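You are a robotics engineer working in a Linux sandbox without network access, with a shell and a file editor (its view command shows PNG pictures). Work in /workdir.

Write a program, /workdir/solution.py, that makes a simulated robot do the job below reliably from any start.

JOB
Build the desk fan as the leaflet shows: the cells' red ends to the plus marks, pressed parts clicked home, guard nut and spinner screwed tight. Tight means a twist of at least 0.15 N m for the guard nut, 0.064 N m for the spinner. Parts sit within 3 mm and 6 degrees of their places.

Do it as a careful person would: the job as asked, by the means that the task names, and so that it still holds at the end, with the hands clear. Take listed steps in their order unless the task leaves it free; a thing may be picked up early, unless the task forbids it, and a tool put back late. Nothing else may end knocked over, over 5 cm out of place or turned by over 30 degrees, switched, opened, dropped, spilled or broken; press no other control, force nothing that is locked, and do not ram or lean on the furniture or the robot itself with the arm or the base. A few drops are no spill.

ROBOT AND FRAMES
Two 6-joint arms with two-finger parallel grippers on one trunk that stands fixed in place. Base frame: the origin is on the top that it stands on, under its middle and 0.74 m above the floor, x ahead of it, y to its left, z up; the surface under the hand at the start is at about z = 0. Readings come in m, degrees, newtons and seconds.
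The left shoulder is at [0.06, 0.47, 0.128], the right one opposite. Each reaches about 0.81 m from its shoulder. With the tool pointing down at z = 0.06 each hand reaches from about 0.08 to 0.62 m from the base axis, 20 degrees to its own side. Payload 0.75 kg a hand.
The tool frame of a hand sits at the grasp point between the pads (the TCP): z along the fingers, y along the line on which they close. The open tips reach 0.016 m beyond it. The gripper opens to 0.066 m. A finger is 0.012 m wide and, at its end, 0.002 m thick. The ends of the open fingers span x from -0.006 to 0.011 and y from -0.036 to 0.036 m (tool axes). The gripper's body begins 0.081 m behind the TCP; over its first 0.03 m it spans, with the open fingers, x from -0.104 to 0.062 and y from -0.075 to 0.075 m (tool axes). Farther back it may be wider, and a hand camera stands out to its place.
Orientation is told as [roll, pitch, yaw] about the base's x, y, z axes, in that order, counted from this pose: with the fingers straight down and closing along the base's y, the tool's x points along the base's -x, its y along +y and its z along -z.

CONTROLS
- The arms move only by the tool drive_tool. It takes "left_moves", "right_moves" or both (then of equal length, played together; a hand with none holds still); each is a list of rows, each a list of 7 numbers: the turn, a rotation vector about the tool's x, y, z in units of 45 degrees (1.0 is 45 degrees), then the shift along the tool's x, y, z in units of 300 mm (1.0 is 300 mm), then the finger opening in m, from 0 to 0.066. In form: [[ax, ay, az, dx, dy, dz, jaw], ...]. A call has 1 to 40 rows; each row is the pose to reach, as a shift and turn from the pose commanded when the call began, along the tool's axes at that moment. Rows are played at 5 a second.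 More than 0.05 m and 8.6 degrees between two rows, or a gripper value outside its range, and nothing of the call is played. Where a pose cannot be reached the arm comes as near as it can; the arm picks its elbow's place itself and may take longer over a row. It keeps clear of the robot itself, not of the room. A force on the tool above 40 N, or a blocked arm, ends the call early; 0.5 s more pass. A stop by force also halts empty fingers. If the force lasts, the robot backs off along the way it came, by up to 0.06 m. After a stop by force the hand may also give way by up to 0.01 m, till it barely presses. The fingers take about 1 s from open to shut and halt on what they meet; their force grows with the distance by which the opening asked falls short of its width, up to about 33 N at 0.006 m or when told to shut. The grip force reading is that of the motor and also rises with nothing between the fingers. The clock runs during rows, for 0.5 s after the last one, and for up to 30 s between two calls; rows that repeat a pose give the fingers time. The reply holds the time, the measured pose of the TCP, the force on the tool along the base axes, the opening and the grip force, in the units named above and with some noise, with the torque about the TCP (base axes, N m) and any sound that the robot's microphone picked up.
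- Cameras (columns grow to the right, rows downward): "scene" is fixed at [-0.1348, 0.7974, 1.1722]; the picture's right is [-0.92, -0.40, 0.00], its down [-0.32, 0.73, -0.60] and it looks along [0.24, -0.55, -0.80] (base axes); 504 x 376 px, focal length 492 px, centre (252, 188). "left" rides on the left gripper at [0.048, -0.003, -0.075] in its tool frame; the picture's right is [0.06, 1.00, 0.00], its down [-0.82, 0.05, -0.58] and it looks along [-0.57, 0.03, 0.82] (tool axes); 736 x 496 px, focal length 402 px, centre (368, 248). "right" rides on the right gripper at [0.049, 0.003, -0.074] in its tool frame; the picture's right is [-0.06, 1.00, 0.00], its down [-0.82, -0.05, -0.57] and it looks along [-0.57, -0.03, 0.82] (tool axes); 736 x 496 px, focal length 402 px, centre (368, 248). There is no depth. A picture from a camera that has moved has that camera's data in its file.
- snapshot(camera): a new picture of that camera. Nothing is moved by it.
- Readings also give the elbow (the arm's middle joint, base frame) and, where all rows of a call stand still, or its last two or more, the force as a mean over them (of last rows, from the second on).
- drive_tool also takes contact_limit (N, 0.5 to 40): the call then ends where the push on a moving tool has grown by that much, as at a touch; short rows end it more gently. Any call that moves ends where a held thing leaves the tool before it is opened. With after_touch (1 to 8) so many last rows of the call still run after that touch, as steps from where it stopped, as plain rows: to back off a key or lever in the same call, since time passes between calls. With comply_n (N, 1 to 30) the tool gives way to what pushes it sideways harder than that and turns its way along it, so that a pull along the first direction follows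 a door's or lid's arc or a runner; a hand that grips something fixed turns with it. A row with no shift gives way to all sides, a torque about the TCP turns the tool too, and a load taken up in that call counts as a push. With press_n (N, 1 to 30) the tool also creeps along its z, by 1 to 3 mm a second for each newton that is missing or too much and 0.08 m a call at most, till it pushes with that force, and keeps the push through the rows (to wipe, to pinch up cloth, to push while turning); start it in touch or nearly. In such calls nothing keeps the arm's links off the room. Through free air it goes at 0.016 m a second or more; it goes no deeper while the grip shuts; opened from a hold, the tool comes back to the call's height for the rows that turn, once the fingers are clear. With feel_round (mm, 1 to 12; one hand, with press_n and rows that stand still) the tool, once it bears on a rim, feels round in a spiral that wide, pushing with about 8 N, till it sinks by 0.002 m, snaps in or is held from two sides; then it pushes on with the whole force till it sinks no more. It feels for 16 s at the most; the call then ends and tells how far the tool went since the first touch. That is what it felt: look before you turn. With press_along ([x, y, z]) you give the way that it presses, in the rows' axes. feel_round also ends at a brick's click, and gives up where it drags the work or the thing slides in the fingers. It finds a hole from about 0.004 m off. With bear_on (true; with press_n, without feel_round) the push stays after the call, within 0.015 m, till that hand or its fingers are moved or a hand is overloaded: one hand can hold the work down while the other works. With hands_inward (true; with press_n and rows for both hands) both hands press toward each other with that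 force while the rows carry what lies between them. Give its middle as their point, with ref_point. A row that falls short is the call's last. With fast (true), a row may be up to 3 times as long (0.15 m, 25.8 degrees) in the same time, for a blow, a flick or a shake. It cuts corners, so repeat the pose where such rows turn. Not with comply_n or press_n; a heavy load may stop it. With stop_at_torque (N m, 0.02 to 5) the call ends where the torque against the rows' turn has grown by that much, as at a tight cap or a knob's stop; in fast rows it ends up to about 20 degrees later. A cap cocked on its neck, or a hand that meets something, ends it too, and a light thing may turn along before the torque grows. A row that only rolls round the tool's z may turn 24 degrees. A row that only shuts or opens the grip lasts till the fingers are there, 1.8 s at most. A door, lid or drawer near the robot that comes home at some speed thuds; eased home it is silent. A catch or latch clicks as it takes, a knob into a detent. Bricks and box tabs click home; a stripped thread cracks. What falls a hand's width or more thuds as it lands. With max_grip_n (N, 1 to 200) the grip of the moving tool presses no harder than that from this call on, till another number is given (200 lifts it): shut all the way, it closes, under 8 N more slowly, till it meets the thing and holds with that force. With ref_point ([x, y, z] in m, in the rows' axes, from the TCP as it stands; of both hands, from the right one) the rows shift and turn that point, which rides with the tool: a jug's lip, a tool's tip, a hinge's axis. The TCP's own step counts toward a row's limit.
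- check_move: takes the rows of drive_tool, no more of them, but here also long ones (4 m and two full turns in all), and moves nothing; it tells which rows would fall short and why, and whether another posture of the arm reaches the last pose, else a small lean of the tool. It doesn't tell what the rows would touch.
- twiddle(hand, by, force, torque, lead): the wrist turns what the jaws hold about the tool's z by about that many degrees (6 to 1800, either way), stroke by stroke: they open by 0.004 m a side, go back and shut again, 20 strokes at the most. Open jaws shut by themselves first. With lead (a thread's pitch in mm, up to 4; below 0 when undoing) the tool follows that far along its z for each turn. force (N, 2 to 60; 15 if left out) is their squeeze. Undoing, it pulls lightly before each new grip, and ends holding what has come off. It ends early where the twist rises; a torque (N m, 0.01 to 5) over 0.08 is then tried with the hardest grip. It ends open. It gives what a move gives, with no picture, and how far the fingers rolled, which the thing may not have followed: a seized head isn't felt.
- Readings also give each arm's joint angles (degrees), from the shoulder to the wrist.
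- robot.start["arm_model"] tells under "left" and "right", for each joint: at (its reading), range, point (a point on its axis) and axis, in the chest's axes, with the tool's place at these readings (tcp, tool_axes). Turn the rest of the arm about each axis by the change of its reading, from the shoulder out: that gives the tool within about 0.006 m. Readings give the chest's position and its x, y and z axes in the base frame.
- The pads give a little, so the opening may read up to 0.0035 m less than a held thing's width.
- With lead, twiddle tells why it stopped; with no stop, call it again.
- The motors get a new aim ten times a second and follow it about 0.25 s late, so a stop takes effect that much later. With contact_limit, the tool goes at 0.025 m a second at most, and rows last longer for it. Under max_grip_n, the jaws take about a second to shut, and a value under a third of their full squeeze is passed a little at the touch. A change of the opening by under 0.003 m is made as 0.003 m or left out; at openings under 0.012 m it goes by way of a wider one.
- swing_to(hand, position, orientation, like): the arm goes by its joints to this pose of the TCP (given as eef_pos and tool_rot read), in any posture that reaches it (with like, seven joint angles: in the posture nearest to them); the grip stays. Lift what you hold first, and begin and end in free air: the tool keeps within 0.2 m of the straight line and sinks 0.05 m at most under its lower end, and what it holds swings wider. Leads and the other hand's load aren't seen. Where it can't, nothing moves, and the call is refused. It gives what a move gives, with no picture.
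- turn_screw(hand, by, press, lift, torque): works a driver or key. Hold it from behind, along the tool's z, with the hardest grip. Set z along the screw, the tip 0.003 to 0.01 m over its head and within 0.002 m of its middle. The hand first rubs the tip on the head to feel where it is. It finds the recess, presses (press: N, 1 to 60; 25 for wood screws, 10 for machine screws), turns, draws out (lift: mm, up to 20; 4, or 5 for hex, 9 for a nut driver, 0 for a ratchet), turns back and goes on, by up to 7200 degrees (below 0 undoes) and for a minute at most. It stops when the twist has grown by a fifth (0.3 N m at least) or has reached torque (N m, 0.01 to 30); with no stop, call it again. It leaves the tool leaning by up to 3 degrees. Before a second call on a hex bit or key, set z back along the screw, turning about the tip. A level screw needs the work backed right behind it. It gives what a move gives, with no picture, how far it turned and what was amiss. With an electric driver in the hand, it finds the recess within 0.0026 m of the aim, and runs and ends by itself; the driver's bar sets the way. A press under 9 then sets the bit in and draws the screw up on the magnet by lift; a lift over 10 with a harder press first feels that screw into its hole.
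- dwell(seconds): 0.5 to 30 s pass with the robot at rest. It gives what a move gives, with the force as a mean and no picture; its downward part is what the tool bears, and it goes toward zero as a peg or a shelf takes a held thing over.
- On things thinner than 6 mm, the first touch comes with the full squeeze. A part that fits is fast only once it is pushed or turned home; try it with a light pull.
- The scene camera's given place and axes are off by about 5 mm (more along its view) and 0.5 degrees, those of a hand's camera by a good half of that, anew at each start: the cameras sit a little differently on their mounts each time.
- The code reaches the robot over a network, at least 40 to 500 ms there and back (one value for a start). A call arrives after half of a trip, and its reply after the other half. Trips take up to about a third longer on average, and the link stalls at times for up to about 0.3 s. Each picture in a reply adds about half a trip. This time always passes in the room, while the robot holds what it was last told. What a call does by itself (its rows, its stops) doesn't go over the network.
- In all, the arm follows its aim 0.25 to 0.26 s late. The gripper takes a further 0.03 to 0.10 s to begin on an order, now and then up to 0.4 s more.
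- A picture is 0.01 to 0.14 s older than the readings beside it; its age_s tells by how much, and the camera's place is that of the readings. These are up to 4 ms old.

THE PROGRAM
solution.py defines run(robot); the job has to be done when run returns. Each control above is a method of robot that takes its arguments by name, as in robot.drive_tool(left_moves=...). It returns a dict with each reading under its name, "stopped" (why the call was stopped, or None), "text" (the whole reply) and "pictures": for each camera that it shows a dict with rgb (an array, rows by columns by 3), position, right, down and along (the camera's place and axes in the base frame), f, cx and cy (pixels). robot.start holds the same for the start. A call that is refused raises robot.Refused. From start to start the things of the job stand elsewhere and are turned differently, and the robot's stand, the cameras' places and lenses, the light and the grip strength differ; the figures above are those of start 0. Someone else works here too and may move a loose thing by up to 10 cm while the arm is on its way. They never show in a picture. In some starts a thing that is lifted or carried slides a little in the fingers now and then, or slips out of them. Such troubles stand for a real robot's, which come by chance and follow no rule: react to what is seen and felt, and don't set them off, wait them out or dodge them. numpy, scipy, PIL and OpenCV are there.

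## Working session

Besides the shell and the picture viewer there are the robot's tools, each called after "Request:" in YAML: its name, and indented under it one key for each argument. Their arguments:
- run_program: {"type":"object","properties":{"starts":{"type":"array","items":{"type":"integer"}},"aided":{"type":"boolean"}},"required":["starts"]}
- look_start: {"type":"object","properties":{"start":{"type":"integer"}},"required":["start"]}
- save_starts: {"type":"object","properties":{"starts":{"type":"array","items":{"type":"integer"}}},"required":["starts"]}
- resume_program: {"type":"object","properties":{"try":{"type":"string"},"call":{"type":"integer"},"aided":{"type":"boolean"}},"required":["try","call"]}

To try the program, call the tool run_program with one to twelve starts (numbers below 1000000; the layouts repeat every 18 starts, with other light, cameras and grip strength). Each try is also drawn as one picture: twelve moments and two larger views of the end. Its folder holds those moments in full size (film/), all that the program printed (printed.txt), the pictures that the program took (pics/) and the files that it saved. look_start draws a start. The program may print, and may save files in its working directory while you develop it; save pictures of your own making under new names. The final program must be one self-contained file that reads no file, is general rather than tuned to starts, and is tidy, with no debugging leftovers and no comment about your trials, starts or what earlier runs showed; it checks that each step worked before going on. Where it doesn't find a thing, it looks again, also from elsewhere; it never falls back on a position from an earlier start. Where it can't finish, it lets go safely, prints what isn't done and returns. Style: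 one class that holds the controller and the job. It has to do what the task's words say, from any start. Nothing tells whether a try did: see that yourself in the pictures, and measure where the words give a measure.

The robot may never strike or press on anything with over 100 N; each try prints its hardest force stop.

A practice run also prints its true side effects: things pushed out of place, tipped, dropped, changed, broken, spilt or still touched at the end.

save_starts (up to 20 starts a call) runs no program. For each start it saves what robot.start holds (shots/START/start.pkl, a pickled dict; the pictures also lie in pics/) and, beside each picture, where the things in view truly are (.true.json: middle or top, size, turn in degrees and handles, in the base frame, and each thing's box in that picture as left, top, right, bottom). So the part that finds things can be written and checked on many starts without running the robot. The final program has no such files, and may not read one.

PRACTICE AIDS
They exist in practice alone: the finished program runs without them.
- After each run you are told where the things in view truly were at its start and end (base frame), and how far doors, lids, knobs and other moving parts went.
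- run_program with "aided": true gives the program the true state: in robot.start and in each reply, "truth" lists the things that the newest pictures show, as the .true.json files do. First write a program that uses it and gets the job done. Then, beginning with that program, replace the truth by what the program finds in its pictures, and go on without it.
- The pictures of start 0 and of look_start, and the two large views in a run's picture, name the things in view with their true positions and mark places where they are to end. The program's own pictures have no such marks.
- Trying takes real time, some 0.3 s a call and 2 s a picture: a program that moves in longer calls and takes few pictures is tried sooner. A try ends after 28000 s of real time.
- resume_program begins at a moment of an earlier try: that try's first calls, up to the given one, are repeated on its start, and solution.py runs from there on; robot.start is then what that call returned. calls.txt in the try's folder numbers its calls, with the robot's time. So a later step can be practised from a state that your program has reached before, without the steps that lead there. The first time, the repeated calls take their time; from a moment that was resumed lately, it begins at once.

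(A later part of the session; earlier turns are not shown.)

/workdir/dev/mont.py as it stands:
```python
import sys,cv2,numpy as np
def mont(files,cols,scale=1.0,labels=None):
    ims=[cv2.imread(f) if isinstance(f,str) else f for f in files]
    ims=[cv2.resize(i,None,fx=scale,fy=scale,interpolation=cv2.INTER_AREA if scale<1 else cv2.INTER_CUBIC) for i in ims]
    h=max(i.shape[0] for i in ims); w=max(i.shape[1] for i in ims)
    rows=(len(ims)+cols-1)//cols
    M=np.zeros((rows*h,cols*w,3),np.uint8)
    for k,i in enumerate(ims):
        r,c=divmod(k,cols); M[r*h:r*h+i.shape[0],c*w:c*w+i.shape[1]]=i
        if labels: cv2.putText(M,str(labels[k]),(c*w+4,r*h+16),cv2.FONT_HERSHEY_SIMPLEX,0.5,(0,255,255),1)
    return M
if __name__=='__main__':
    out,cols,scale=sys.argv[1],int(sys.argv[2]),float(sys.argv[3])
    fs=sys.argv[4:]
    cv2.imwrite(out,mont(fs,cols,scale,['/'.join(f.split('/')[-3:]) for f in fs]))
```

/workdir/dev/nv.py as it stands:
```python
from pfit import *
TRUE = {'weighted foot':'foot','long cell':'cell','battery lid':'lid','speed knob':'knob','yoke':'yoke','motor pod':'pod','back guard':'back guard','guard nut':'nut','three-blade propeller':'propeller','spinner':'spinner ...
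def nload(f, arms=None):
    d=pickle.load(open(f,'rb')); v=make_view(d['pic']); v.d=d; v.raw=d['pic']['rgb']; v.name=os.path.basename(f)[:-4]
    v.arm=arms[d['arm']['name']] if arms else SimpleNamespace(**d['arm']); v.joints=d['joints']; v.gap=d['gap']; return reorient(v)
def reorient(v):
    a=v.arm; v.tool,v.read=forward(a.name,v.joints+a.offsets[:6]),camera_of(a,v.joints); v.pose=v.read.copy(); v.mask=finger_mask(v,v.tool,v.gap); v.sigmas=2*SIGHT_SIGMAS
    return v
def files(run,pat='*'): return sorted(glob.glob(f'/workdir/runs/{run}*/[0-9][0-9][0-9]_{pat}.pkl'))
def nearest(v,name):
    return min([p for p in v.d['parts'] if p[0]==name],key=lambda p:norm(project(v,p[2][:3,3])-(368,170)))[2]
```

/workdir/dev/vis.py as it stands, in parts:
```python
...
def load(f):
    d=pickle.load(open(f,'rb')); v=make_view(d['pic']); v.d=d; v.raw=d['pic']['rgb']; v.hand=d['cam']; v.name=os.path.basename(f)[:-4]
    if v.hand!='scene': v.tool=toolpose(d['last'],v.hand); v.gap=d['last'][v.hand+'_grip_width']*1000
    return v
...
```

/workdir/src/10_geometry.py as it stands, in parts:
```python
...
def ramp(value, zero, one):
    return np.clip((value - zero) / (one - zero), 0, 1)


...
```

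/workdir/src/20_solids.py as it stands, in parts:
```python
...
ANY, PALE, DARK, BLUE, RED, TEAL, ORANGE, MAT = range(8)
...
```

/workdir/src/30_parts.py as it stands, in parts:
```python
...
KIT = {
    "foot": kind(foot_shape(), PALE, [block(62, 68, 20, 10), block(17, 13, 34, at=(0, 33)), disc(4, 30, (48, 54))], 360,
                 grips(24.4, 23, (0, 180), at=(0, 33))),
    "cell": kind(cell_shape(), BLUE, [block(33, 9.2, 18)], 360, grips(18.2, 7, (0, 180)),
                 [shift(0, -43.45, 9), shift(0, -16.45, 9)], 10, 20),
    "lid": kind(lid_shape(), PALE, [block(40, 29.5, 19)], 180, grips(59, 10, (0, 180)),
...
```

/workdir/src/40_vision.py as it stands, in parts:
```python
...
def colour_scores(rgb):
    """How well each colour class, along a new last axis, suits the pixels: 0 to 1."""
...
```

Request:
run_program:
  starts: [100,101,102,103,104,106,107,108,111,113,114,115]
  aided: true

```text
start 100: the program ran to its end; ended at 70 s after 29 calls; force stops 0; side effects: none; picture: runs/021_start100/film.png
truly, at the start (base frame, m): weighted foot middle [0.435, 0.082, 0.017], turned -80.0 degrees; back guard middle [0.465, 0.255, 0.022], turned -90.0 degrees; three-blade propeller middle [0.522, 0.424, 0.01], turned 101.0 degrees; front guard middle [0.456, -0.109, 0.021], turned 91.0 degrees; long cell middle [0.352, 0.294, 0.009], turned -32.0 degrees; long cell middle [0.282, 0.013, 0.009], turned -90.0 degrees; battery lid middle [0.257, 0.436, 0.009], turned 24.0 degrees; speed knob middle [0.383, 0.423, 0.007], turned -23.0 degrees; yoke middle [0.211, 0.187, 0.029], turned -35.0 degrees; motor pod middle [0.627, -0.21, 0.044], turned 14.0 degrees; guard nut middle [0.234, -0.046, 0.006], turned -103.0 degrees; spinner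 middle [0.47, -0.302, 0.008], turned -158.0 degrees; rim clip middle [0.379, -0.417, 0.007], turned 3.0 degrees; rim clip middle [0.291, -0.282, 0.007], turned -53.0 degrees; centre cap middle [0.265, -0.143, 0.005], turned 121.0 degrees; long cell rest middle [0.325, 0.205, 0.004], turned -90.0 degrees
truly, at the end (base frame, m): weighted foot middle [0.435, 0.082, 0.017], turned -80.0 degrees; back guard middle [0.465, 0.255, 0.022], turned -90.0 degrees; three-blade propeller middle [0.522, 0.424, 0.01], turned 101.0 degrees; front guard middle [0.456, -0.109, 0.021], turned 91.0 degrees; long cell middle [0.352, 0.294, 0.009], turned -32.0 degrees; long cell middle [0.282, 0.013, 0.009], turned -90.0 degrees; battery lid middle [0.257, 0.436, 0.009], turned 24.0 degrees; speed knob middle [0.383, 0.423, 0.007], turned -23.0 degrees; yoke middle [0.211, 0.187, 0.029], turned -35.0 degrees; motor pod middle [0.627, -0.21, 0.044], turned 14.0 degrees; guard nut middle [0.234, -0.046, 0.006], turned -103.0 degrees; spinner middle [0.47, -0.302, 0.008], turned -158.0 degrees; rim clip middle [0.379, -0.417, 0.007], turned 3.0 degrees; rim clip middle [0.291, -0.282, 0.007], turned -53.0 degrees; centre cap middle [0.265, -0.143, 0.005], turned 121.0 degrees; scent pad middle [0.36, 0.58, 0.005], turned -90.0 degrees

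start 101: the program ran to its end; ended at 64 s after 29 calls; force stops 0; side effects: none; picture: runs/021_start101/film.png
truly, at the start (base frame, m): weighted foot middle [0.384, 0.011, 0.017], turned -90.0 degrees; back guard middle [0.455, 0.238, 0.022], turned -88.0 degrees; three-blade propeller middle [0.547, 0.448, 0.01], turned 36.0 degrees; front guard middle [0.451, -0.173, 0.021], turned -97.0 degrees; long cell middle [0.493, -0.017, 0.009], turned -98.0 degrees; long cell middle [0.181, 0.067, 0.009], turned -22.0 degrees; battery lid middle [0.206, 0.356, 0.009], turned 23.0 degrees; speed knob middle [0.268, 0.221, 0.007], turned -177.0 degrees; yoke middle [0.41, -0.319, 0.029], turned -106.0 degrees; motor pod middle [0.211, -0.278, 0.044], turned -71.0 degrees; guard nut middle [0.228, -0.384, 0.006], turned -164.0 degrees; spinner middle [0.305, -0.27, 0.008], turned -120.0 degrees; rim clip middle [0.328, -0.228, 0.007], turned -12.0 degrees; rim clip middle [0.574, -0.257, 0.007], turned -91.0 degrees; centre cap middle [0.566, -0.335, 0.005], turned -148.0 degrees; yoke rest middle [0.325, -0.115, 0.006], turned -90.0 degrees
truly, at the end (base frame, m): weighted foot middle [0.384, 0.011, 0.017], turned -90.0 degrees; back guard middle [0.455, 0.238, 0.022], turned -88.0 degrees; three-blade propeller middle [0.547, 0.448, 0.01], turned 36.0 degrees; front guard middle [0.451, -0.173, 0.021], turned -97.0 degrees; long cell middle [0.493, -0.017, 0.009], turned -98.0 degrees; long cell middle [0.181, 0.067, 0.009], turned -22.0 degrees; battery lid middle [0.206, 0.356, 0.009], turned 23.0 degrees; speed knob middle [0.268, 0.221, 0.007], turned -177.0 degrees; yoke middle [0.41, -0.319, 0.029], turned -106.0 degrees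; motor pod middle [0.211, -0.278, 0.044], turned -71.0 degrees; guard nut middle [0.228, -0.384, 0.006], turned -164.0 degrees; spinner middle [0.305, -0.27, 0.008], turned -120.0 degrees; rim clip middle [0.328, -0.228, 0.007], turned -12.0 degrees; rim clip middle [0.574, -0.257, 0.007], turned -91.0 degrees; centre cap middle [0.566, -0.335, 0.005], turned -148.0 degrees; scent pad middle [0.36, 0.53, 0.005], turned -90.0 degrees

start 102: the program ran to its end; ended at 66 s after 29 calls; force stops 0; side effects: none; picture: runs/021_start102/film.png
truly, at the start (base frame, m): weighted foot middle [0.392, 0.068, 0.017], turned -88.0 degrees; back guard middle [0.415, 0.255, 0.022], turned -90.0 degrees; three-blade propeller middle [0.513, 0.429, 0.01], turned 55.0 degrees; front guard middle [0.515, -0.272, 0.021], turned -166.0 degrees; long cell middle [0.28, 0.452, 0.009], turned -4.0 degrees; long cell middle [0.197, 0.116, 0.009], turned 134.0 degrees; battery lid middle [0.285, 0.336, 0.009], turned 92.0 degrees; speed knob middle [0.131, 0.321, 0.007], turned -61.0 degrees; yoke middle [0.197, -0.063, 0.029], turned 173.0 degrees; motor pod middle [0.217, 0.026, 0.044], turned 177.0 degrees; guard nut middle [0.316, -0.407, 0.006], turned 94.0 degrees; spinner middle [0.369, -0.261, 0.008], turned -124.0 degrees; rim clip middle [0.308, -0.168, 0.007], turned 156.0 degrees; centre cap middle [0.361, -0.155, 0.005], turned -56.0 degrees; yoke rest middle [0.275, -0.065, 0.006], turned -90.0 degrees; long cell rest middle [0.275, 0.205, 0.004], turned -90.0 degrees
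truly, at the end (base frame, m): weighted foot middle [0.392, 0.068, 0.017], turned -88.0 degrees; back guard middle [0.415, 0.255, 0.022], turned -90.0 degrees; three-blade propeller middle [0.513, 0.429, 0.01], turned 55.0 degrees; front guard middle [0.515, -0.272, 0.021], turned -166.0 degrees; long cell middle [0.28, 0.452, 0.009], turned -4.0 degrees; long cell middle [0.197, 0.116, 0.009], turned 134.0 degrees; battery lid middle [0.285, 0.336, 0.009], turned 92.0 degrees; speed knob middle [0.131, 0.321, 0.007], turned -61.0 degrees; yoke middle [0.197, -0.063, 0.029], turned 173.0 degrees; motor pod middle [0.217, 0.026, 0.044], turned 177.0 degrees; guard nut middle [0.316, -0.407, 0.006], turned 94.0 degrees; spinner middle [0.369, -0.261, 0.008], turned -124.0 degrees; centre cap middle [0.361, -0.155, 0.005], turned -56.0 degrees; scent cap middle [0.365, 0.615, 0.007], turned -90.0 degrees; speed wheel middle [0.31, 0.65, 0.006], turned -90.0 degrees; long cell rest middle [0.275, 0.205, 0.004], turned -90.0 degrees

start 103: the program ran to its end; ended at 66 s after 29 calls; force stops 0; side effects: none; picture: runs/021_start103/film.png
truly, at the start (base frame, m): weighted foot middle [0.403, 0.028, 0.017], turned -98.0 degrees; back guard middle [0.451, 0.209, 0.022], turned -87.0 degrees; three-blade propeller middle [0.513, 0.402, 0.01], turned 150.0 degrees; front guard middle [0.452, -0.17, 0.021], turned -89.0 degrees; long cell middle [0.197, -0.003, 0.009], turned -37.0 degrees; long cell middle [0.282, 0.425, 0.009], turned 131.0 degrees; battery lid middle [0.198, 0.292, 0.009], turned 109.0 degrees; speed knob middle [0.254, 0.17, 0.007], turned 73.0 degrees; yoke middle [0.244, -0.125, 0.029], turned 135.0 degrees; motor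 pod middle [0.13, -0.173, 0.044], turned 39.0 degrees; guard nut middle [0.568, -0.248, 0.006], turned -97.0 degrees; spinner middle [0.251, -0.212, 0.008], turned -19.0 degrees; rim clip middle [0.296, -0.459, 0.007], turned 50.0 degrees; rim clip middle [0.414, -0.477, 0.007], turned -136.0 degrees; centre cap middle [0.429, -0.312, 0.005], turned -152.0 degrees; long cell rest middle [0.325, 0.155, 0.004], turned -90.0 degrees
truly, at the end (base frame, m): weighted foot middle [0.403, 0.028, 0.017], turned -98.0 degrees; back guard middle [0.451, 0.209, 0.022], turned -87.0 degrees; three-blade propeller middle [0.513, 0.402, 0.01], turned 150.0 degrees; front guard middle [0.452, -0.17, 0.021], turned -89.0 degrees; long cell middle [0.197, -0.003, 0.009], turned -37.0 degrees; long cell middle [0.282, 0.425, 0.009], turned 131.0 degrees; battery lid middle [0.198, 0.292, 0.009], turned 109.0 degrees; speed knob middle [0.254, 0.17, 0.007], turned 73.0 degrees; yoke middle [0.244, -0.125, 0.029], turned 135.0 degrees; motor pod middle [0.13, -0.173, 0.044], turned 39.0 degrees; guard nut middle [0.568, -0.248, 0.006], turned -97.0 degrees; spinner middle [0.251, -0.212, 0.008], turned -19.0 degrees; rim clip middle [0.296, -0.459, 0.007], turned 50.0 degrees; rim clip middle [0.414, -0.477, 0.007], turned -136.0 degrees; scent cap middle [0.415, 0.565, 0.007], turned -90.0 degrees; back grille middle [0.495, 0.58, 0.015], turned -90.0 degrees

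start 104: the program ran to its end; ended at 67 s after 29 calls; force stops 0; side effects: none; picture: runs/021_start104/film.png
truly, at the start (base frame, m): weighted foot middle [0.274, 0.082, 0.017], turned -83.0 degrees; back guard middle [0.315, 0.255, 0.022], turned -90.0 degrees; three-blade propeller middle [0.378, 0.482, 0.01], turned 99.0 degrees; front guard middle [0.315, -0.115, 0.021], turned -90.0 degrees; long cell middle [0.203, 0.215, 0.013], turned -77.0 degrees; long cell middle [0.196, -0.14, 0.009], turned 27.0 degrees; battery lid middle [0.248, 0.437, 0.009], turned 82.0 degrees; speed knob middle [0.081, 0.273, 0.007], turned -122.0 degrees; yoke middle [0.074, 0.134, 0.029], turned -172.0 degrees; motor pod middle [0.085, -0.119, 0.044], turned -54.0 degrees; guard nut middle [0.186, -0.22, 0.006], turned -116.0 degrees; spinner middle [0.167, 0.024, 0.008], turned 27.0 degrees; rim clip middle [0.414, -0.226, 0.007], turned -71.0 degrees; centre cap middle [0.303, -0.305, 0.005], turned 126.0 degrees; desk fan leaflet middle [0.49, 0.074, 0.133], turned -90.0 degrees; yoke rest middle [0.175, -0.065, 0.006], turned -90.0 degrees
truly, at the end (base frame, m): weighted foot middle [0.274, 0.082, 0.017], turned -83.0 degrees; back guard middle [0.315, 0.255, 0.022], turned -90.0 degrees; three-blade propeller middle [0.378, 0.482, 0.01], turned 99.0 degrees; front guard middle [0.315, -0.115, 0.021], turned -90.0 degrees; long cell middle [0.203, 0.215, 0.013], turned -77.0 degrees; long cell middle [0.196, -0.14, 0.009], turned 27.0 degrees; battery lid middle [0.248, 0.437, 0.009], turned 82.0 degrees; speed knob middle [0.081, 0.273, 0.007], turned -122.0 degrees; yoke middle [0.074, 0.134, 0.029], turned -172.0 degrees;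 motor pod middle [0.085, -0.119, 0.044], turned -54.0 degrees; guard nut middle [0.186, -0.22, 0.006], turned -116.0 degrees; spinner middle [0.167, 0.024, 0.008], turned 27.0 degrees; rim clip middle [0.209, -0.364, 0.007], turned 129.0 degrees; rim clip middle [0.414, -0.226, 0.007], turned -71.0 degrees; centre cap middle [0.303, -0.305, 0.005], turned 126.0 degrees; scent pad middle [0.21, 0.58, 0.005], turned -90.0 degrees

start 106: the program ran to its end; ended at 63 s after 29 calls; force stops 0; side effects: none; picture: runs/021_start106/film.png
truly, at the start (base frame, m): weighted foot middle [0.444, 0.002, 0.017], turned -93.0 degrees; back guard middle [0.465, 0.205, 0.022], turned -90.0 degrees; three-blade propeller middle [0.509, 0.446, 0.01], turned -45.0 degrees; front guard middle [0.438, -0.193, 0.021], turned -95.0 degrees; long cell middle [0.197, 0.238, 0.009], turned -69.0 degrees; long cell middle [0.19, 0.138, 0.009], turned 165.0 degrees; battery lid middle [0.18, -0.006, 0.009], turned 5.0 degrees; speed knob middle [0.323, 0.005, 0.007], turned -126.0 degrees; yoke middle [0.169, -0.218, 0.029], turned -68.0 degrees; motor pod middle [0.238, -0.118, 0.044], turned -22.0 degrees; guard nut middle [0.292, -0.344, 0.006], turned 60.0 degrees; spinner middle [0.208, -0.305, 0.008], turned 3.0 degrees; rim clip middle [0.494, -0.35, 0.007], turned -137.0 degrees; rim clip middle [0.238, -0.213, 0.007], turned 107.0 degrees; centre cap middle [0.604, -0.264, 0.005], turned 13.0 degrees; long cell rest middle [0.325, 0.155, 0.004], turned -90.0 degrees
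truly, at the end (base frame, m): weighted foot middle [0.444, 0.002, 0.017], turned -93.0 degrees; back guard middle [0.465, 0.205, 0.022], turned -90.0 degrees; three-blade propeller middle [0.509, 0.446, 0.01], turned -45.0 degrees; front guard middle [0.438, -0.193, 0.021], turned -95.0 degrees; long cell middle [0.197, 0.238, 0.009], turned -69.0 degrees; long cell middle [0.19, 0.138, 0.009], turned 165.0 degrees; battery lid middle [0.18, -0.006, 0.009], turned 5.0 degrees; speed knob middle [0.323, 0.005, 0.007], turned -126.0 degrees; yoke middle [0.169, -0.218, 0.029], turned -68.0 degrees; motor pod middle [0.238, -0.118, 0.044], turned -22.0 degrees; guard nut middle [0.292, -0.344, 0.006], turned 60.0 degrees; spinner middle [0.208, -0.305, 0.008], turned 3.0 degrees; rim clip middle [0.494, -0.35, 0.007], turned -137.0 degrees; rim clip middle [0.238, -0.213, 0.007], turned 107.0 degrees; centre cap middle [0.604, -0.264, 0.005], turned 13.0 degrees; back grille middle [0.495, 0.58, 0.015], turned -90.0 degrees

start 107: the program ran to its end; ended at 60 s after 29 calls; force stops 0; side effects: none; picture: runs/021_start107/film.png
truly, at the start (base frame, m): weighted foot middle [0.365, 0.07, 0.017], turned -4.0 degrees; back guard middle [0.403, 0.256, 0.022], turned -87.0 degrees; three-blade propeller middle [0.579, 0.425, 0.01], turned -173.0 degrees; front guard middle [0.403, -0.118, 0.021], turned -84.0 degrees; long cell middle [0.325, 0.455, 0.009], turned 173.0 degrees; battery lid middle [0.164, 0.065, 0.009], turned -140.0 degrees; speed knob middle [0.17, 0.288, 0.007], turned 14.0 degrees; yoke middle [0.182, 0.154, 0.029], turned 159.0 degrees; motor pod middle [0.126, -0.05, 0.044], turned -1.0 degrees; guard nut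 middle [0.563, -0.187, 0.006], turned -125.0 degrees; spinner middle [0.42, -0.298, 0.008], turned -72.0 degrees; rim clip middle [0.463, -0.273, 0.007], turned 68.0 degrees; rim clip middle [0.276, -0.141, 0.007], turned 153.0 degrees; centre cap middle [0.272, -0.203, 0.005], turned 99.0 degrees; yoke rest middle [0.275, -0.065, 0.006], turned -90.0 degrees; long cell rest middle [0.275, 0.205, 0.004], turned -90.0 degrees
truly, at the end (base frame, m): weighted foot middle [0.365, 0.07, 0.017], turned -4.0 degrees; back guard middle [0.403, 0.256, 0.022], turned -87.0 degrees; three-blade propeller middle [0.579, 0.425, 0.01], turned -173.0 degrees; front guard middle [0.403, -0.118, 0.021], turned -84.0 degrees; long cell middle [0.225, 0.397, 0.009], turned 168.0 degrees; long cell middle [0.325, 0.455, 0.009], turned 173.0 degrees; battery lid middle [0.164, 0.065, 0.009], turned -140.0 degrees; speed knob middle [0.17, 0.288, 0.007], turned 14.0 degrees; yoke middle [0.182, 0.154, 0.029], turned 159.0 degrees; motor pod middle [0.126, -0.05, 0.044], turned -1.0 degrees; guard nut middle [0.563, -0.187, 0.006], turned -125.0 degrees; spinner middle [0.42, -0.298, 0.008], turned -72.0 degrees; rim clip middle [0.463, -0.273, 0.007], turned 68.0 degrees; rim clip middle [0.276, -0.141, 0.007], turned 153.0 degrees; centre cap middle [0.272, -0.203, 0.005], turned 99.0 degrees; scent cap middle [0.365, 0.615, 0.007], turned -90.0 degrees

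start 108: the program ran to its end; ended at 64 s after 29 calls; force stops 0; side effects: none; picture: runs/021_start108/film.png
truly, at the start (base frame, m): weighted foot middle [0.365, 0.078, 0.017], turned -88.0 degrees; back guard middle [0.401, 0.257, 0.022], turned -91.0 degrees; three-blade propeller middle [0.319, 0.436, 0.01], turned 154.0 degrees; front guard middle [0.393, -0.106, 0.021], turned -86.0 degrees; long cell middle [0.202, 0.291, 0.009], turned 166.0 degrees; long cell middle [0.135, 0.03, 0.009], turned 43.0 degrees; battery lid middle [0.15, 0.124, 0.009], turned 155.0 degrees; speed knob middle [0.216, 0.338, 0.007], turned 164.0 degrees; yoke middle [0.155, -0.051, 0.029], turned -52.0 degrees; motor pod middle [0.208, -0.362, 0.044], turned 18.0 degrees; guard nut middle [0.131, -0.199, 0.006], turned -144.0 degrees; spinner middle [0.121, -0.275, 0.008], turned 92.0 degrees; rim clip middle [0.246, -0.142, 0.007], turned 133.0 degrees; rim clip middle [0.465, 0.015, 0.007], turned 144.0 degrees; centre cap middle [0.42, -0.284, 0.005], turned 126.0 degrees; yoke rest middle [0.275, -0.065, 0.006], turned -90.0 degrees
truly, at the end (base frame, m): weighted foot middle [0.365, 0.078, 0.017], turned -88.0 degrees; back guard middle [0.401, 0.257, 0.022], turned -91.0 degrees; three-blade propeller middle [0.319, 0.436, 0.01], turned 154.0 degrees; front guard middle [0.393, -0.106, 0.021], turned -86.0 degrees; long cell middle [0.202, 0.291, 0.009], turned 166.0 degrees; long cell middle [0.135, 0.03, 0.009], turned 43.0 degrees; battery lid middle [0.15, 0.124, 0.009], turned 155.0 degrees; speed knob middle [0.216, 0.338, 0.007], turned 164.0 degrees; yoke middle [0.155, -0.051, 0.029], turned -52.0 degrees; motor pod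 middle [0.208, -0.362, 0.044], turned 18.0 degrees; guard nut middle [0.131, -0.199, 0.006], turned -144.0 degrees; spinner middle [0.121, -0.275, 0.008], turned 92.0 degrees; rim clip middle [0.246, -0.142, 0.007], turned 133.0 degrees; rim clip middle [0.465, 0.015, 0.007], turned 144.0 degrees; centre cap middle [0.42, -0.284, 0.005], turned 126.0 degrees; scent pad middle [0.31, 0.58, 0.005], turned -90.0 degrees

start 111: the program ran to its end; ended at 70 s after 29 calls; force stops 0; side effects: none; picture: runs/021_start111/film.png
truly, at the start (base frame, m): weighted foot middle [0.242, 0.069, 0.017], turned 125.0 degrees; back guard middle [0.412, 0.263, 0.022], turned -89.0 degrees; three-blade propeller middle [0.436, 0.449, 0.01], turned 33.0 degrees; front guard middle [0.402, -0.126, 0.021], turned -90.0 degrees; long cell middle [0.065, 0.123, 0.009], turned 89.0 degrees; long cell middle [0.175, 0.224, 0.009], turned -67.0 degrees; battery lid middle [0.078, 0.275, 0.009], turned -35.0 degrees; speed knob middle [0.217, 0.358, 0.007], turned -47.0 degrees; yoke middle [0.229, -0.326, 0.029], turned -77.0 degrees; motor pod middle [0.44, 0.107, 0.044], turned -73.0 degrees; guard nut middle [0.069, -0.15, 0.006], turned -21.0 degrees; spinner middle [0.169, -0.052, 0.008], turned 101.0 degrees; rim clip middle [0.399, -0.268, 0.007], turned -111.0 degrees; centre cap middle [0.259, -0.171, 0.005], turned 85.0 degrees; yoke rest middle [0.275, -0.065, 0.006], turned -90.0 degrees; long cell rest middle [0.284, 0.211, 0.004], turned -85.0 degrees
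truly, at the end (base frame, m): weighted foot middle [0.242, 0.069, 0.017], turned 125.0 degrees; back guard middle [0.412, 0.263, 0.022], turned -89.0 degrees; three-blade propeller middle [0.436, 0.449, 0.01], turned 33.0 degrees; front guard middle [0.402, -0.126, 0.021], turned -90.0 degrees; long cell middle [0.065, 0.123, 0.009], turned 89.0 degrees; long cell middle [0.175, 0.224, 0.009], turned -67.0 degrees; battery lid middle [0.078, 0.275, 0.009], turned -35.0 degrees; speed knob middle [0.217, 0.358, 0.007], turned -47.0 degrees; yoke middle [0.229, -0.326, 0.029], turned -77.0 degrees; motor pod middle [0.44, 0.107, 0.044], turned -73.0 degrees; guard nut middle [0.069, -0.15, 0.006], turned -21.0 degrees; spinner middle [0.169, -0.052, 0.008], turned 101.0 degrees; rim clip middle [0.399, -0.268, 0.007], turned -111.0 degrees; centre cap middle [0.259, -0.171, 0.005], turned 85.0 degrees; scent pad middle [0.31, 0.58, 0.005], turned -90.0 degrees; scent cap middle [0.365, 0.615, 0.007], turned -90.0 degrees

start 113: the program ran to its end; ended at 64 s after 29 calls; force stops 0; side effects: none; picture: runs/021_start113/film.png
truly, at the start (base frame, m): weighted foot middle [0.15, 0.071, 0.017], turned 6.0 degrees; back guard middle [0.406, 0.25, 0.022], turned -89.0 degrees; three-blade propeller middle [0.326, 0.472, 0.01], turned 86.0 degrees; front guard middle [0.415, -0.115, 0.021], turned -90.0 degrees; long cell middle [0.213, 0.499, 0.009], turned -108.0 degrees; long cell middle [0.181, 0.234, 0.009], turned -121.0 degrees; battery lid middle [0.426, 0.077, 0.009], turned -105.0 degrees; speed knob middle [0.233, 0.382, 0.007], turned -114.0 degrees; yoke middle [0.317, 0.072, 0.029], turned 4.0 degrees; motor pod middle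 [0.335, -0.258, 0.044], turned -101.0 degrees; guard nut middle [0.599, -0.236, 0.006], turned -115.0 degrees; spinner middle [0.287, -0.392, 0.008], turned 151.0 degrees; rim clip middle [0.549, -0.228, 0.007], turned -178.0 degrees; centre cap middle [0.387, -0.427, 0.005], turned -112.0 degrees; yoke rest middle [0.275, -0.065, 0.006], turned -90.0 degrees; long cell rest middle [0.275, 0.205, 0.004], turned -90.0 degrees
truly, at the end (base frame, m): weighted foot middle [0.15, 0.071, 0.017], turned 6.0 degrees; back guard middle [0.406, 0.25, 0.022], turned -89.0 degrees; three-blade propeller middle [0.326, 0.472, 0.01], turned 86.0 degrees; front guard middle [0.415, -0.115, 0.021], turned -90.0 degrees; long cell middle [0.213, 0.499, 0.009], turned -108.0 degrees; long cell middle [0.181, 0.234, 0.009], turned -121.0 degrees; battery lid middle [0.426, 0.077, 0.009], turned -105.0 degrees; speed knob middle [0.233, 0.382, 0.007], turned -114.0 degrees; yoke middle [0.317, 0.072, 0.029], turned 4.0 degrees; motor pod middle [0.335, -0.258, 0.044], turned -101.0 degrees; guard nut middle [0.599, -0.236, 0.006], turned -115.0 degrees; spinner middle [0.287, -0.392, 0.008], turned 151.0 degrees; rim clip middle [0.324, -0.344, 0.007], turned 96.0 degrees; centre cap middle [0.387, -0.427, 0.005], turned -112.0 degrees; scent pad middle [0.31, 0.58, 0.005], turned -90.0 degrees; scent cap middle [0.365, 0.615, 0.007], turned -90.0 degrees

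start 114: the program ran to its end; ended at 59 s after 29 calls; force stops 0; side effects: none; picture: runs/021_start114/film.png
truly, at the start (base frame, m): weighted foot middle [0.307, 0.025, 0.017], turned -97.0 degrees; back guard middle [0.365, 0.205, 0.022], turned -90.0 degrees; three-blade propeller middle [0.369, 0.409, 0.01], turned -82.0 degrees; front guard middle [0.349, -0.196, 0.021], turned -97.0 degrees; long cell middle [0.253, 0.343, 0.009], turned 60.0 degrees; long cell middle [0.102, 0.059, 0.009], turned 114.0 degrees; battery lid middle [0.061, 0.284, 0.009], turned -112.0 degrees; speed knob middle [0.205, 0.223, 0.007], turned 13.0 degrees; yoke middle [0.153, -0.032, 0.029], turned -178.0 degrees; motor pod middle [0.071, -0.271, 0.044], turned -42.0 degrees; guard nut middle [0.242, -0.398, 0.006], turned 134.0 degrees; spinner middle [0.441, -0.429, 0.008], turned 143.0 degrees; rim clip middle [0.052, -0.149, 0.007], turned -124.0 degrees; rim clip middle [0.28, -0.326, 0.007], turned -56.0 degrees; centre cap middle [0.138, -0.119, 0.005], turned 57.0 degrees; desk fan leaflet middle [0.539, 0.02, 0.133], turned -90.0 degrees
truly, at the end (base frame, m): weighted foot middle [0.307, 0.025, 0.017], turned -97.0 degrees; back guard middle [0.365, 0.205, 0.022], turned -90.0 degrees; three-blade propeller middle [0.369, 0.409, 0.01], turned -82.0 degrees; front guard middle [0.349, -0.196, 0.021], turned -97.0 degrees; long cell middle [0.253, 0.343, 0.009], turned 60.0 degrees; long cell middle [0.102, 0.059, 0.009], turned 114.0 degrees; battery lid middle [0.061, 0.284, 0.009], turned -112.0 degrees; speed knob middle [0.205, 0.223, 0.007], turned 13.0 degrees; yoke middle [0.153, -0.032, 0.029], turned -178.0 degrees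; motor pod middle [0.071, -0.271, 0.044], turned -42.0 degrees; guard nut middle [0.242, -0.398, 0.006], turned 134.0 degrees; spinner middle [0.441, -0.429, 0.008], turned 143.0 degrees; rim clip middle [0.052, -0.149, 0.007], turned -124.0 degrees; rim clip middle [0.28, -0.326, 0.007], turned -56.0 degrees; centre cap middle [0.138, -0.119, 0.005], turned 57.0 degrees; scent cap middle [0.315, 0.565, 0.007], turned -90.0 degrees

start 115: the program ran to its end; ended at 61 s after 29 calls; force stops 0; side effects: none; picture: runs/021_start115/film.png
truly, at the start (base frame, m): weighted foot middle [0.338, 0.08, 0.017], turned 80.0 degrees; back guard middle [0.415, 0.255, 0.022], turned -90.0 degrees; three-blade propeller middle [0.345, 0.481, 0.01], turned 77.0 degrees; front guard middle [0.398, -0.116, 0.021], turned -98.0 degrees; long cell middle [0.255, 0.205, 0.013], turned -90.0 degrees; long cell middle [0.147, 0.071, 0.009], turned -97.0 degrees; battery lid middle [0.242, 0.289, 0.009], turned -171.0 degrees; speed knob middle [0.216, 0.12, 0.007], turned -179.0 degrees; yoke middle [0.287, -0.285, 0.029], turned 104.0 degrees; motor pod middle [0.203, -0.303, 0.044], turned -82.0 degrees; guard nut middle [0.359, -0.307, 0.006], turned 106.0 degrees; spinner middle [0.556, -0.281, 0.008], turned 78.0 degrees; rim clip middle [0.239, -0.429, 0.007], turned 38.0 degrees; rim clip middle [0.336, -0.248, 0.007], turned 42.0 degrees; centre cap middle [0.211, 0.013, 0.005], turned -84.0 degrees; yoke rest middle [0.275, -0.065, 0.006], turned -90.0 degrees
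truly, at the end (base frame, m): weighted foot middle [0.338, 0.08, 0.017], turned 80.0 degrees; back guard middle [0.415, 0.255, 0.022], turned -90.0 degrees; three-blade propeller middle [0.345, 0.481, 0.01], turned 77.0 degrees; front guard middle [0.398, -0.116, 0.021], turned -98.0 degrees; long cell middle [0.255, 0.205, 0.013], turned -90.0 degrees; long cell middle [0.147, 0.071, 0.009], turned -97.0 degrees; battery lid middle [0.242, 0.289, 0.009], turned -171.0 degrees; speed knob middle [0.216, 0.12, 0.007], turned -179.0 degrees; yoke middle [0.287, -0.285, 0.029], turned 104.0 degrees; motor pod middle [0.203, -0.303, 0.044], turned -82.0 degrees; guard nut middle [0.359, -0.307, 0.006], turned 106.0 degrees; rim clip middle [0.239, -0.429, 0.007], turned 38.0 degrees; rim clip middle [0.336, -0.248, 0.007], turned 42.0 degrees; centre cap middle [0.211, 0.013, 0.005], turned -84.0 degrees; scent cap middle [0.365, 0.615, 0.007], turned -90.0 degrees; long cell rest middle [0.275, 0.205, 0.004], turned -90.0 degrees
```

```bash
cd /workdir; cd dev; python - <<'E'
import pickle,glob,cv2,numpy as np
from mont import mont
ims=[];names=[]
for i,d in enumerate(sorted(glob.glob('../runs/021_*'))):
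    f=sorted(glob.glob(d+'/0*.pkl'))[i]; ims.append(pickle.load(open(f,'rb'))['pic']['rgb'][...,::-1]); names.append(d[-3:]+' '+f.split('/')[-1][:5])
cv2.imwrite('m1.png',mont(ims,4,0.5,names))
E
```

```text
(no output)
```

View /workdir/dev/m1.png

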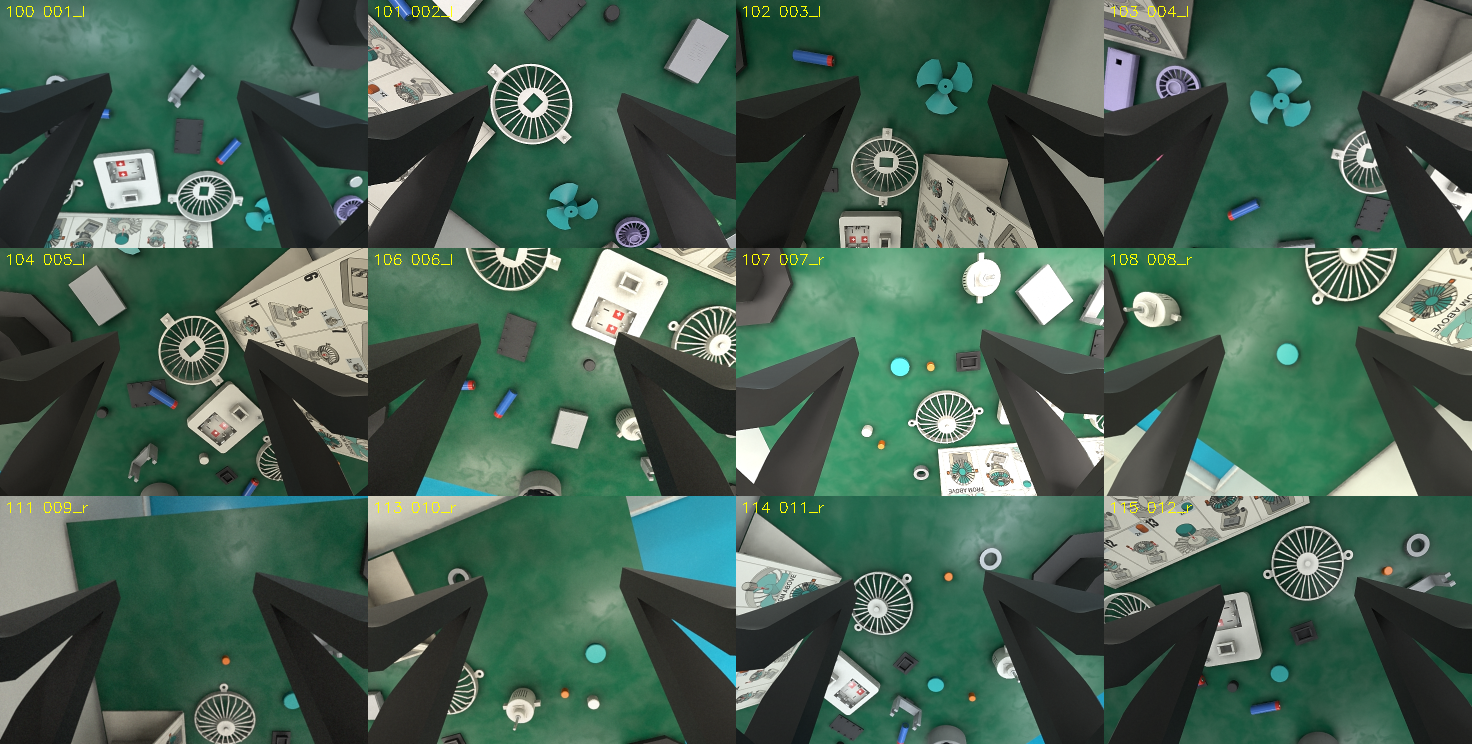

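```bash
cd /workdir/dev; cat > seg.py <<'E'
from nv import *
ims=[];names=[]
PAL=np.array([(0,0,0),(255,255,255),(90,90,90),(255,0,0),(0,0,255),(200,200,0),(0,140,255),(0,90,0)],np.uint8)
for i,d in enumerate(sorted(glob.glob('../runs/021_*'))):
    f=sorted(glob.glob(d+'/0*.pkl'))[i]; v=nload(f); S=colour_scores(v.image); S[...,0]=0.4; S[...,MAT]*=0.9; S[...,DARK]*=1-ramp(v.image.max(2),90,130)*.2; S[...,PALE]*=.9
    im=PAL[S.argmax(2)]; im[v.mask>0]//=2
    ims.append(im); names.append(d[-3:]+' '+f.split('/')[-1][:5])
cv2.imwrite('m1.png',mont(ims,4,0.5,names))
E
python seg.py
```

```text
(no output)
```

View /workdir/dev/m1.png

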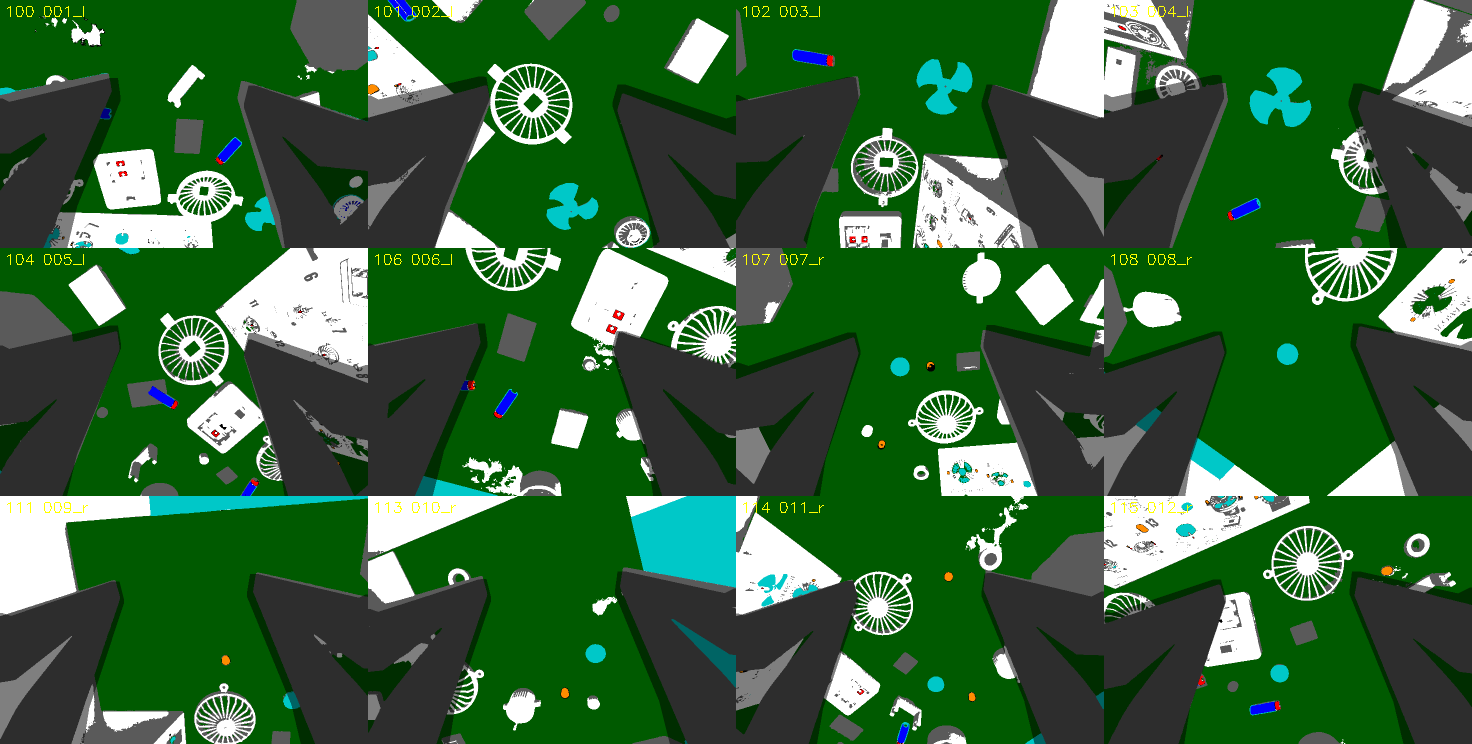

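```bash
cd /workdir/dev; cat > colstat.py <<'E'
from nv import *
import collections
R=collections.defaultdict(list)
for d in sorted(glob.glob('../runs/021_*')):
    for f in sorted(glob.glob(d+'/0*.pkl')):
        v=nload(f); S=colour_scores(v.image); mat=(S[...,MAT]>.5)&(v.mask==0); lev=np.median(v.image[...,1][mat]); 
        for t in v.d['truth']:
            n=TRUE.get(t['name'])
            if n in('clip','knob','spinner','cap','lid') and 'box' in t:
                b=t['box']; x,y=(b[0]+b[2])//2,(b[1]+b[3])//2
                if min(b[0],b[1])>2 and b[2]<733 and b[3]<493 and v.mask[max(y-15,0):y+15,max(x-15,0):x+15].max()==0: R[n].append(np.r_[v.image[y,x],lev,v.image[y,x].max()/lev,S[y,x,KIT[n].colour]])
print(v.d['truth'][0])
for n,a in R.items():
    a=np.array(a); print(n,len(a),'ratio',np.percentile(a[:,4],[0,5,50,95,100])); print(a[np.argsort(a[:,5])[:5]])
E
python colstat.py
```

```text
{'name': 'weighted foot', 'centre': [0.338, 0.08, 0.017], 'size': [0.124, 0.136, 0.034], 'yaw': 80.0, 'tilt': 0, 'foot_top_z': [0.0, 0.034]}
```

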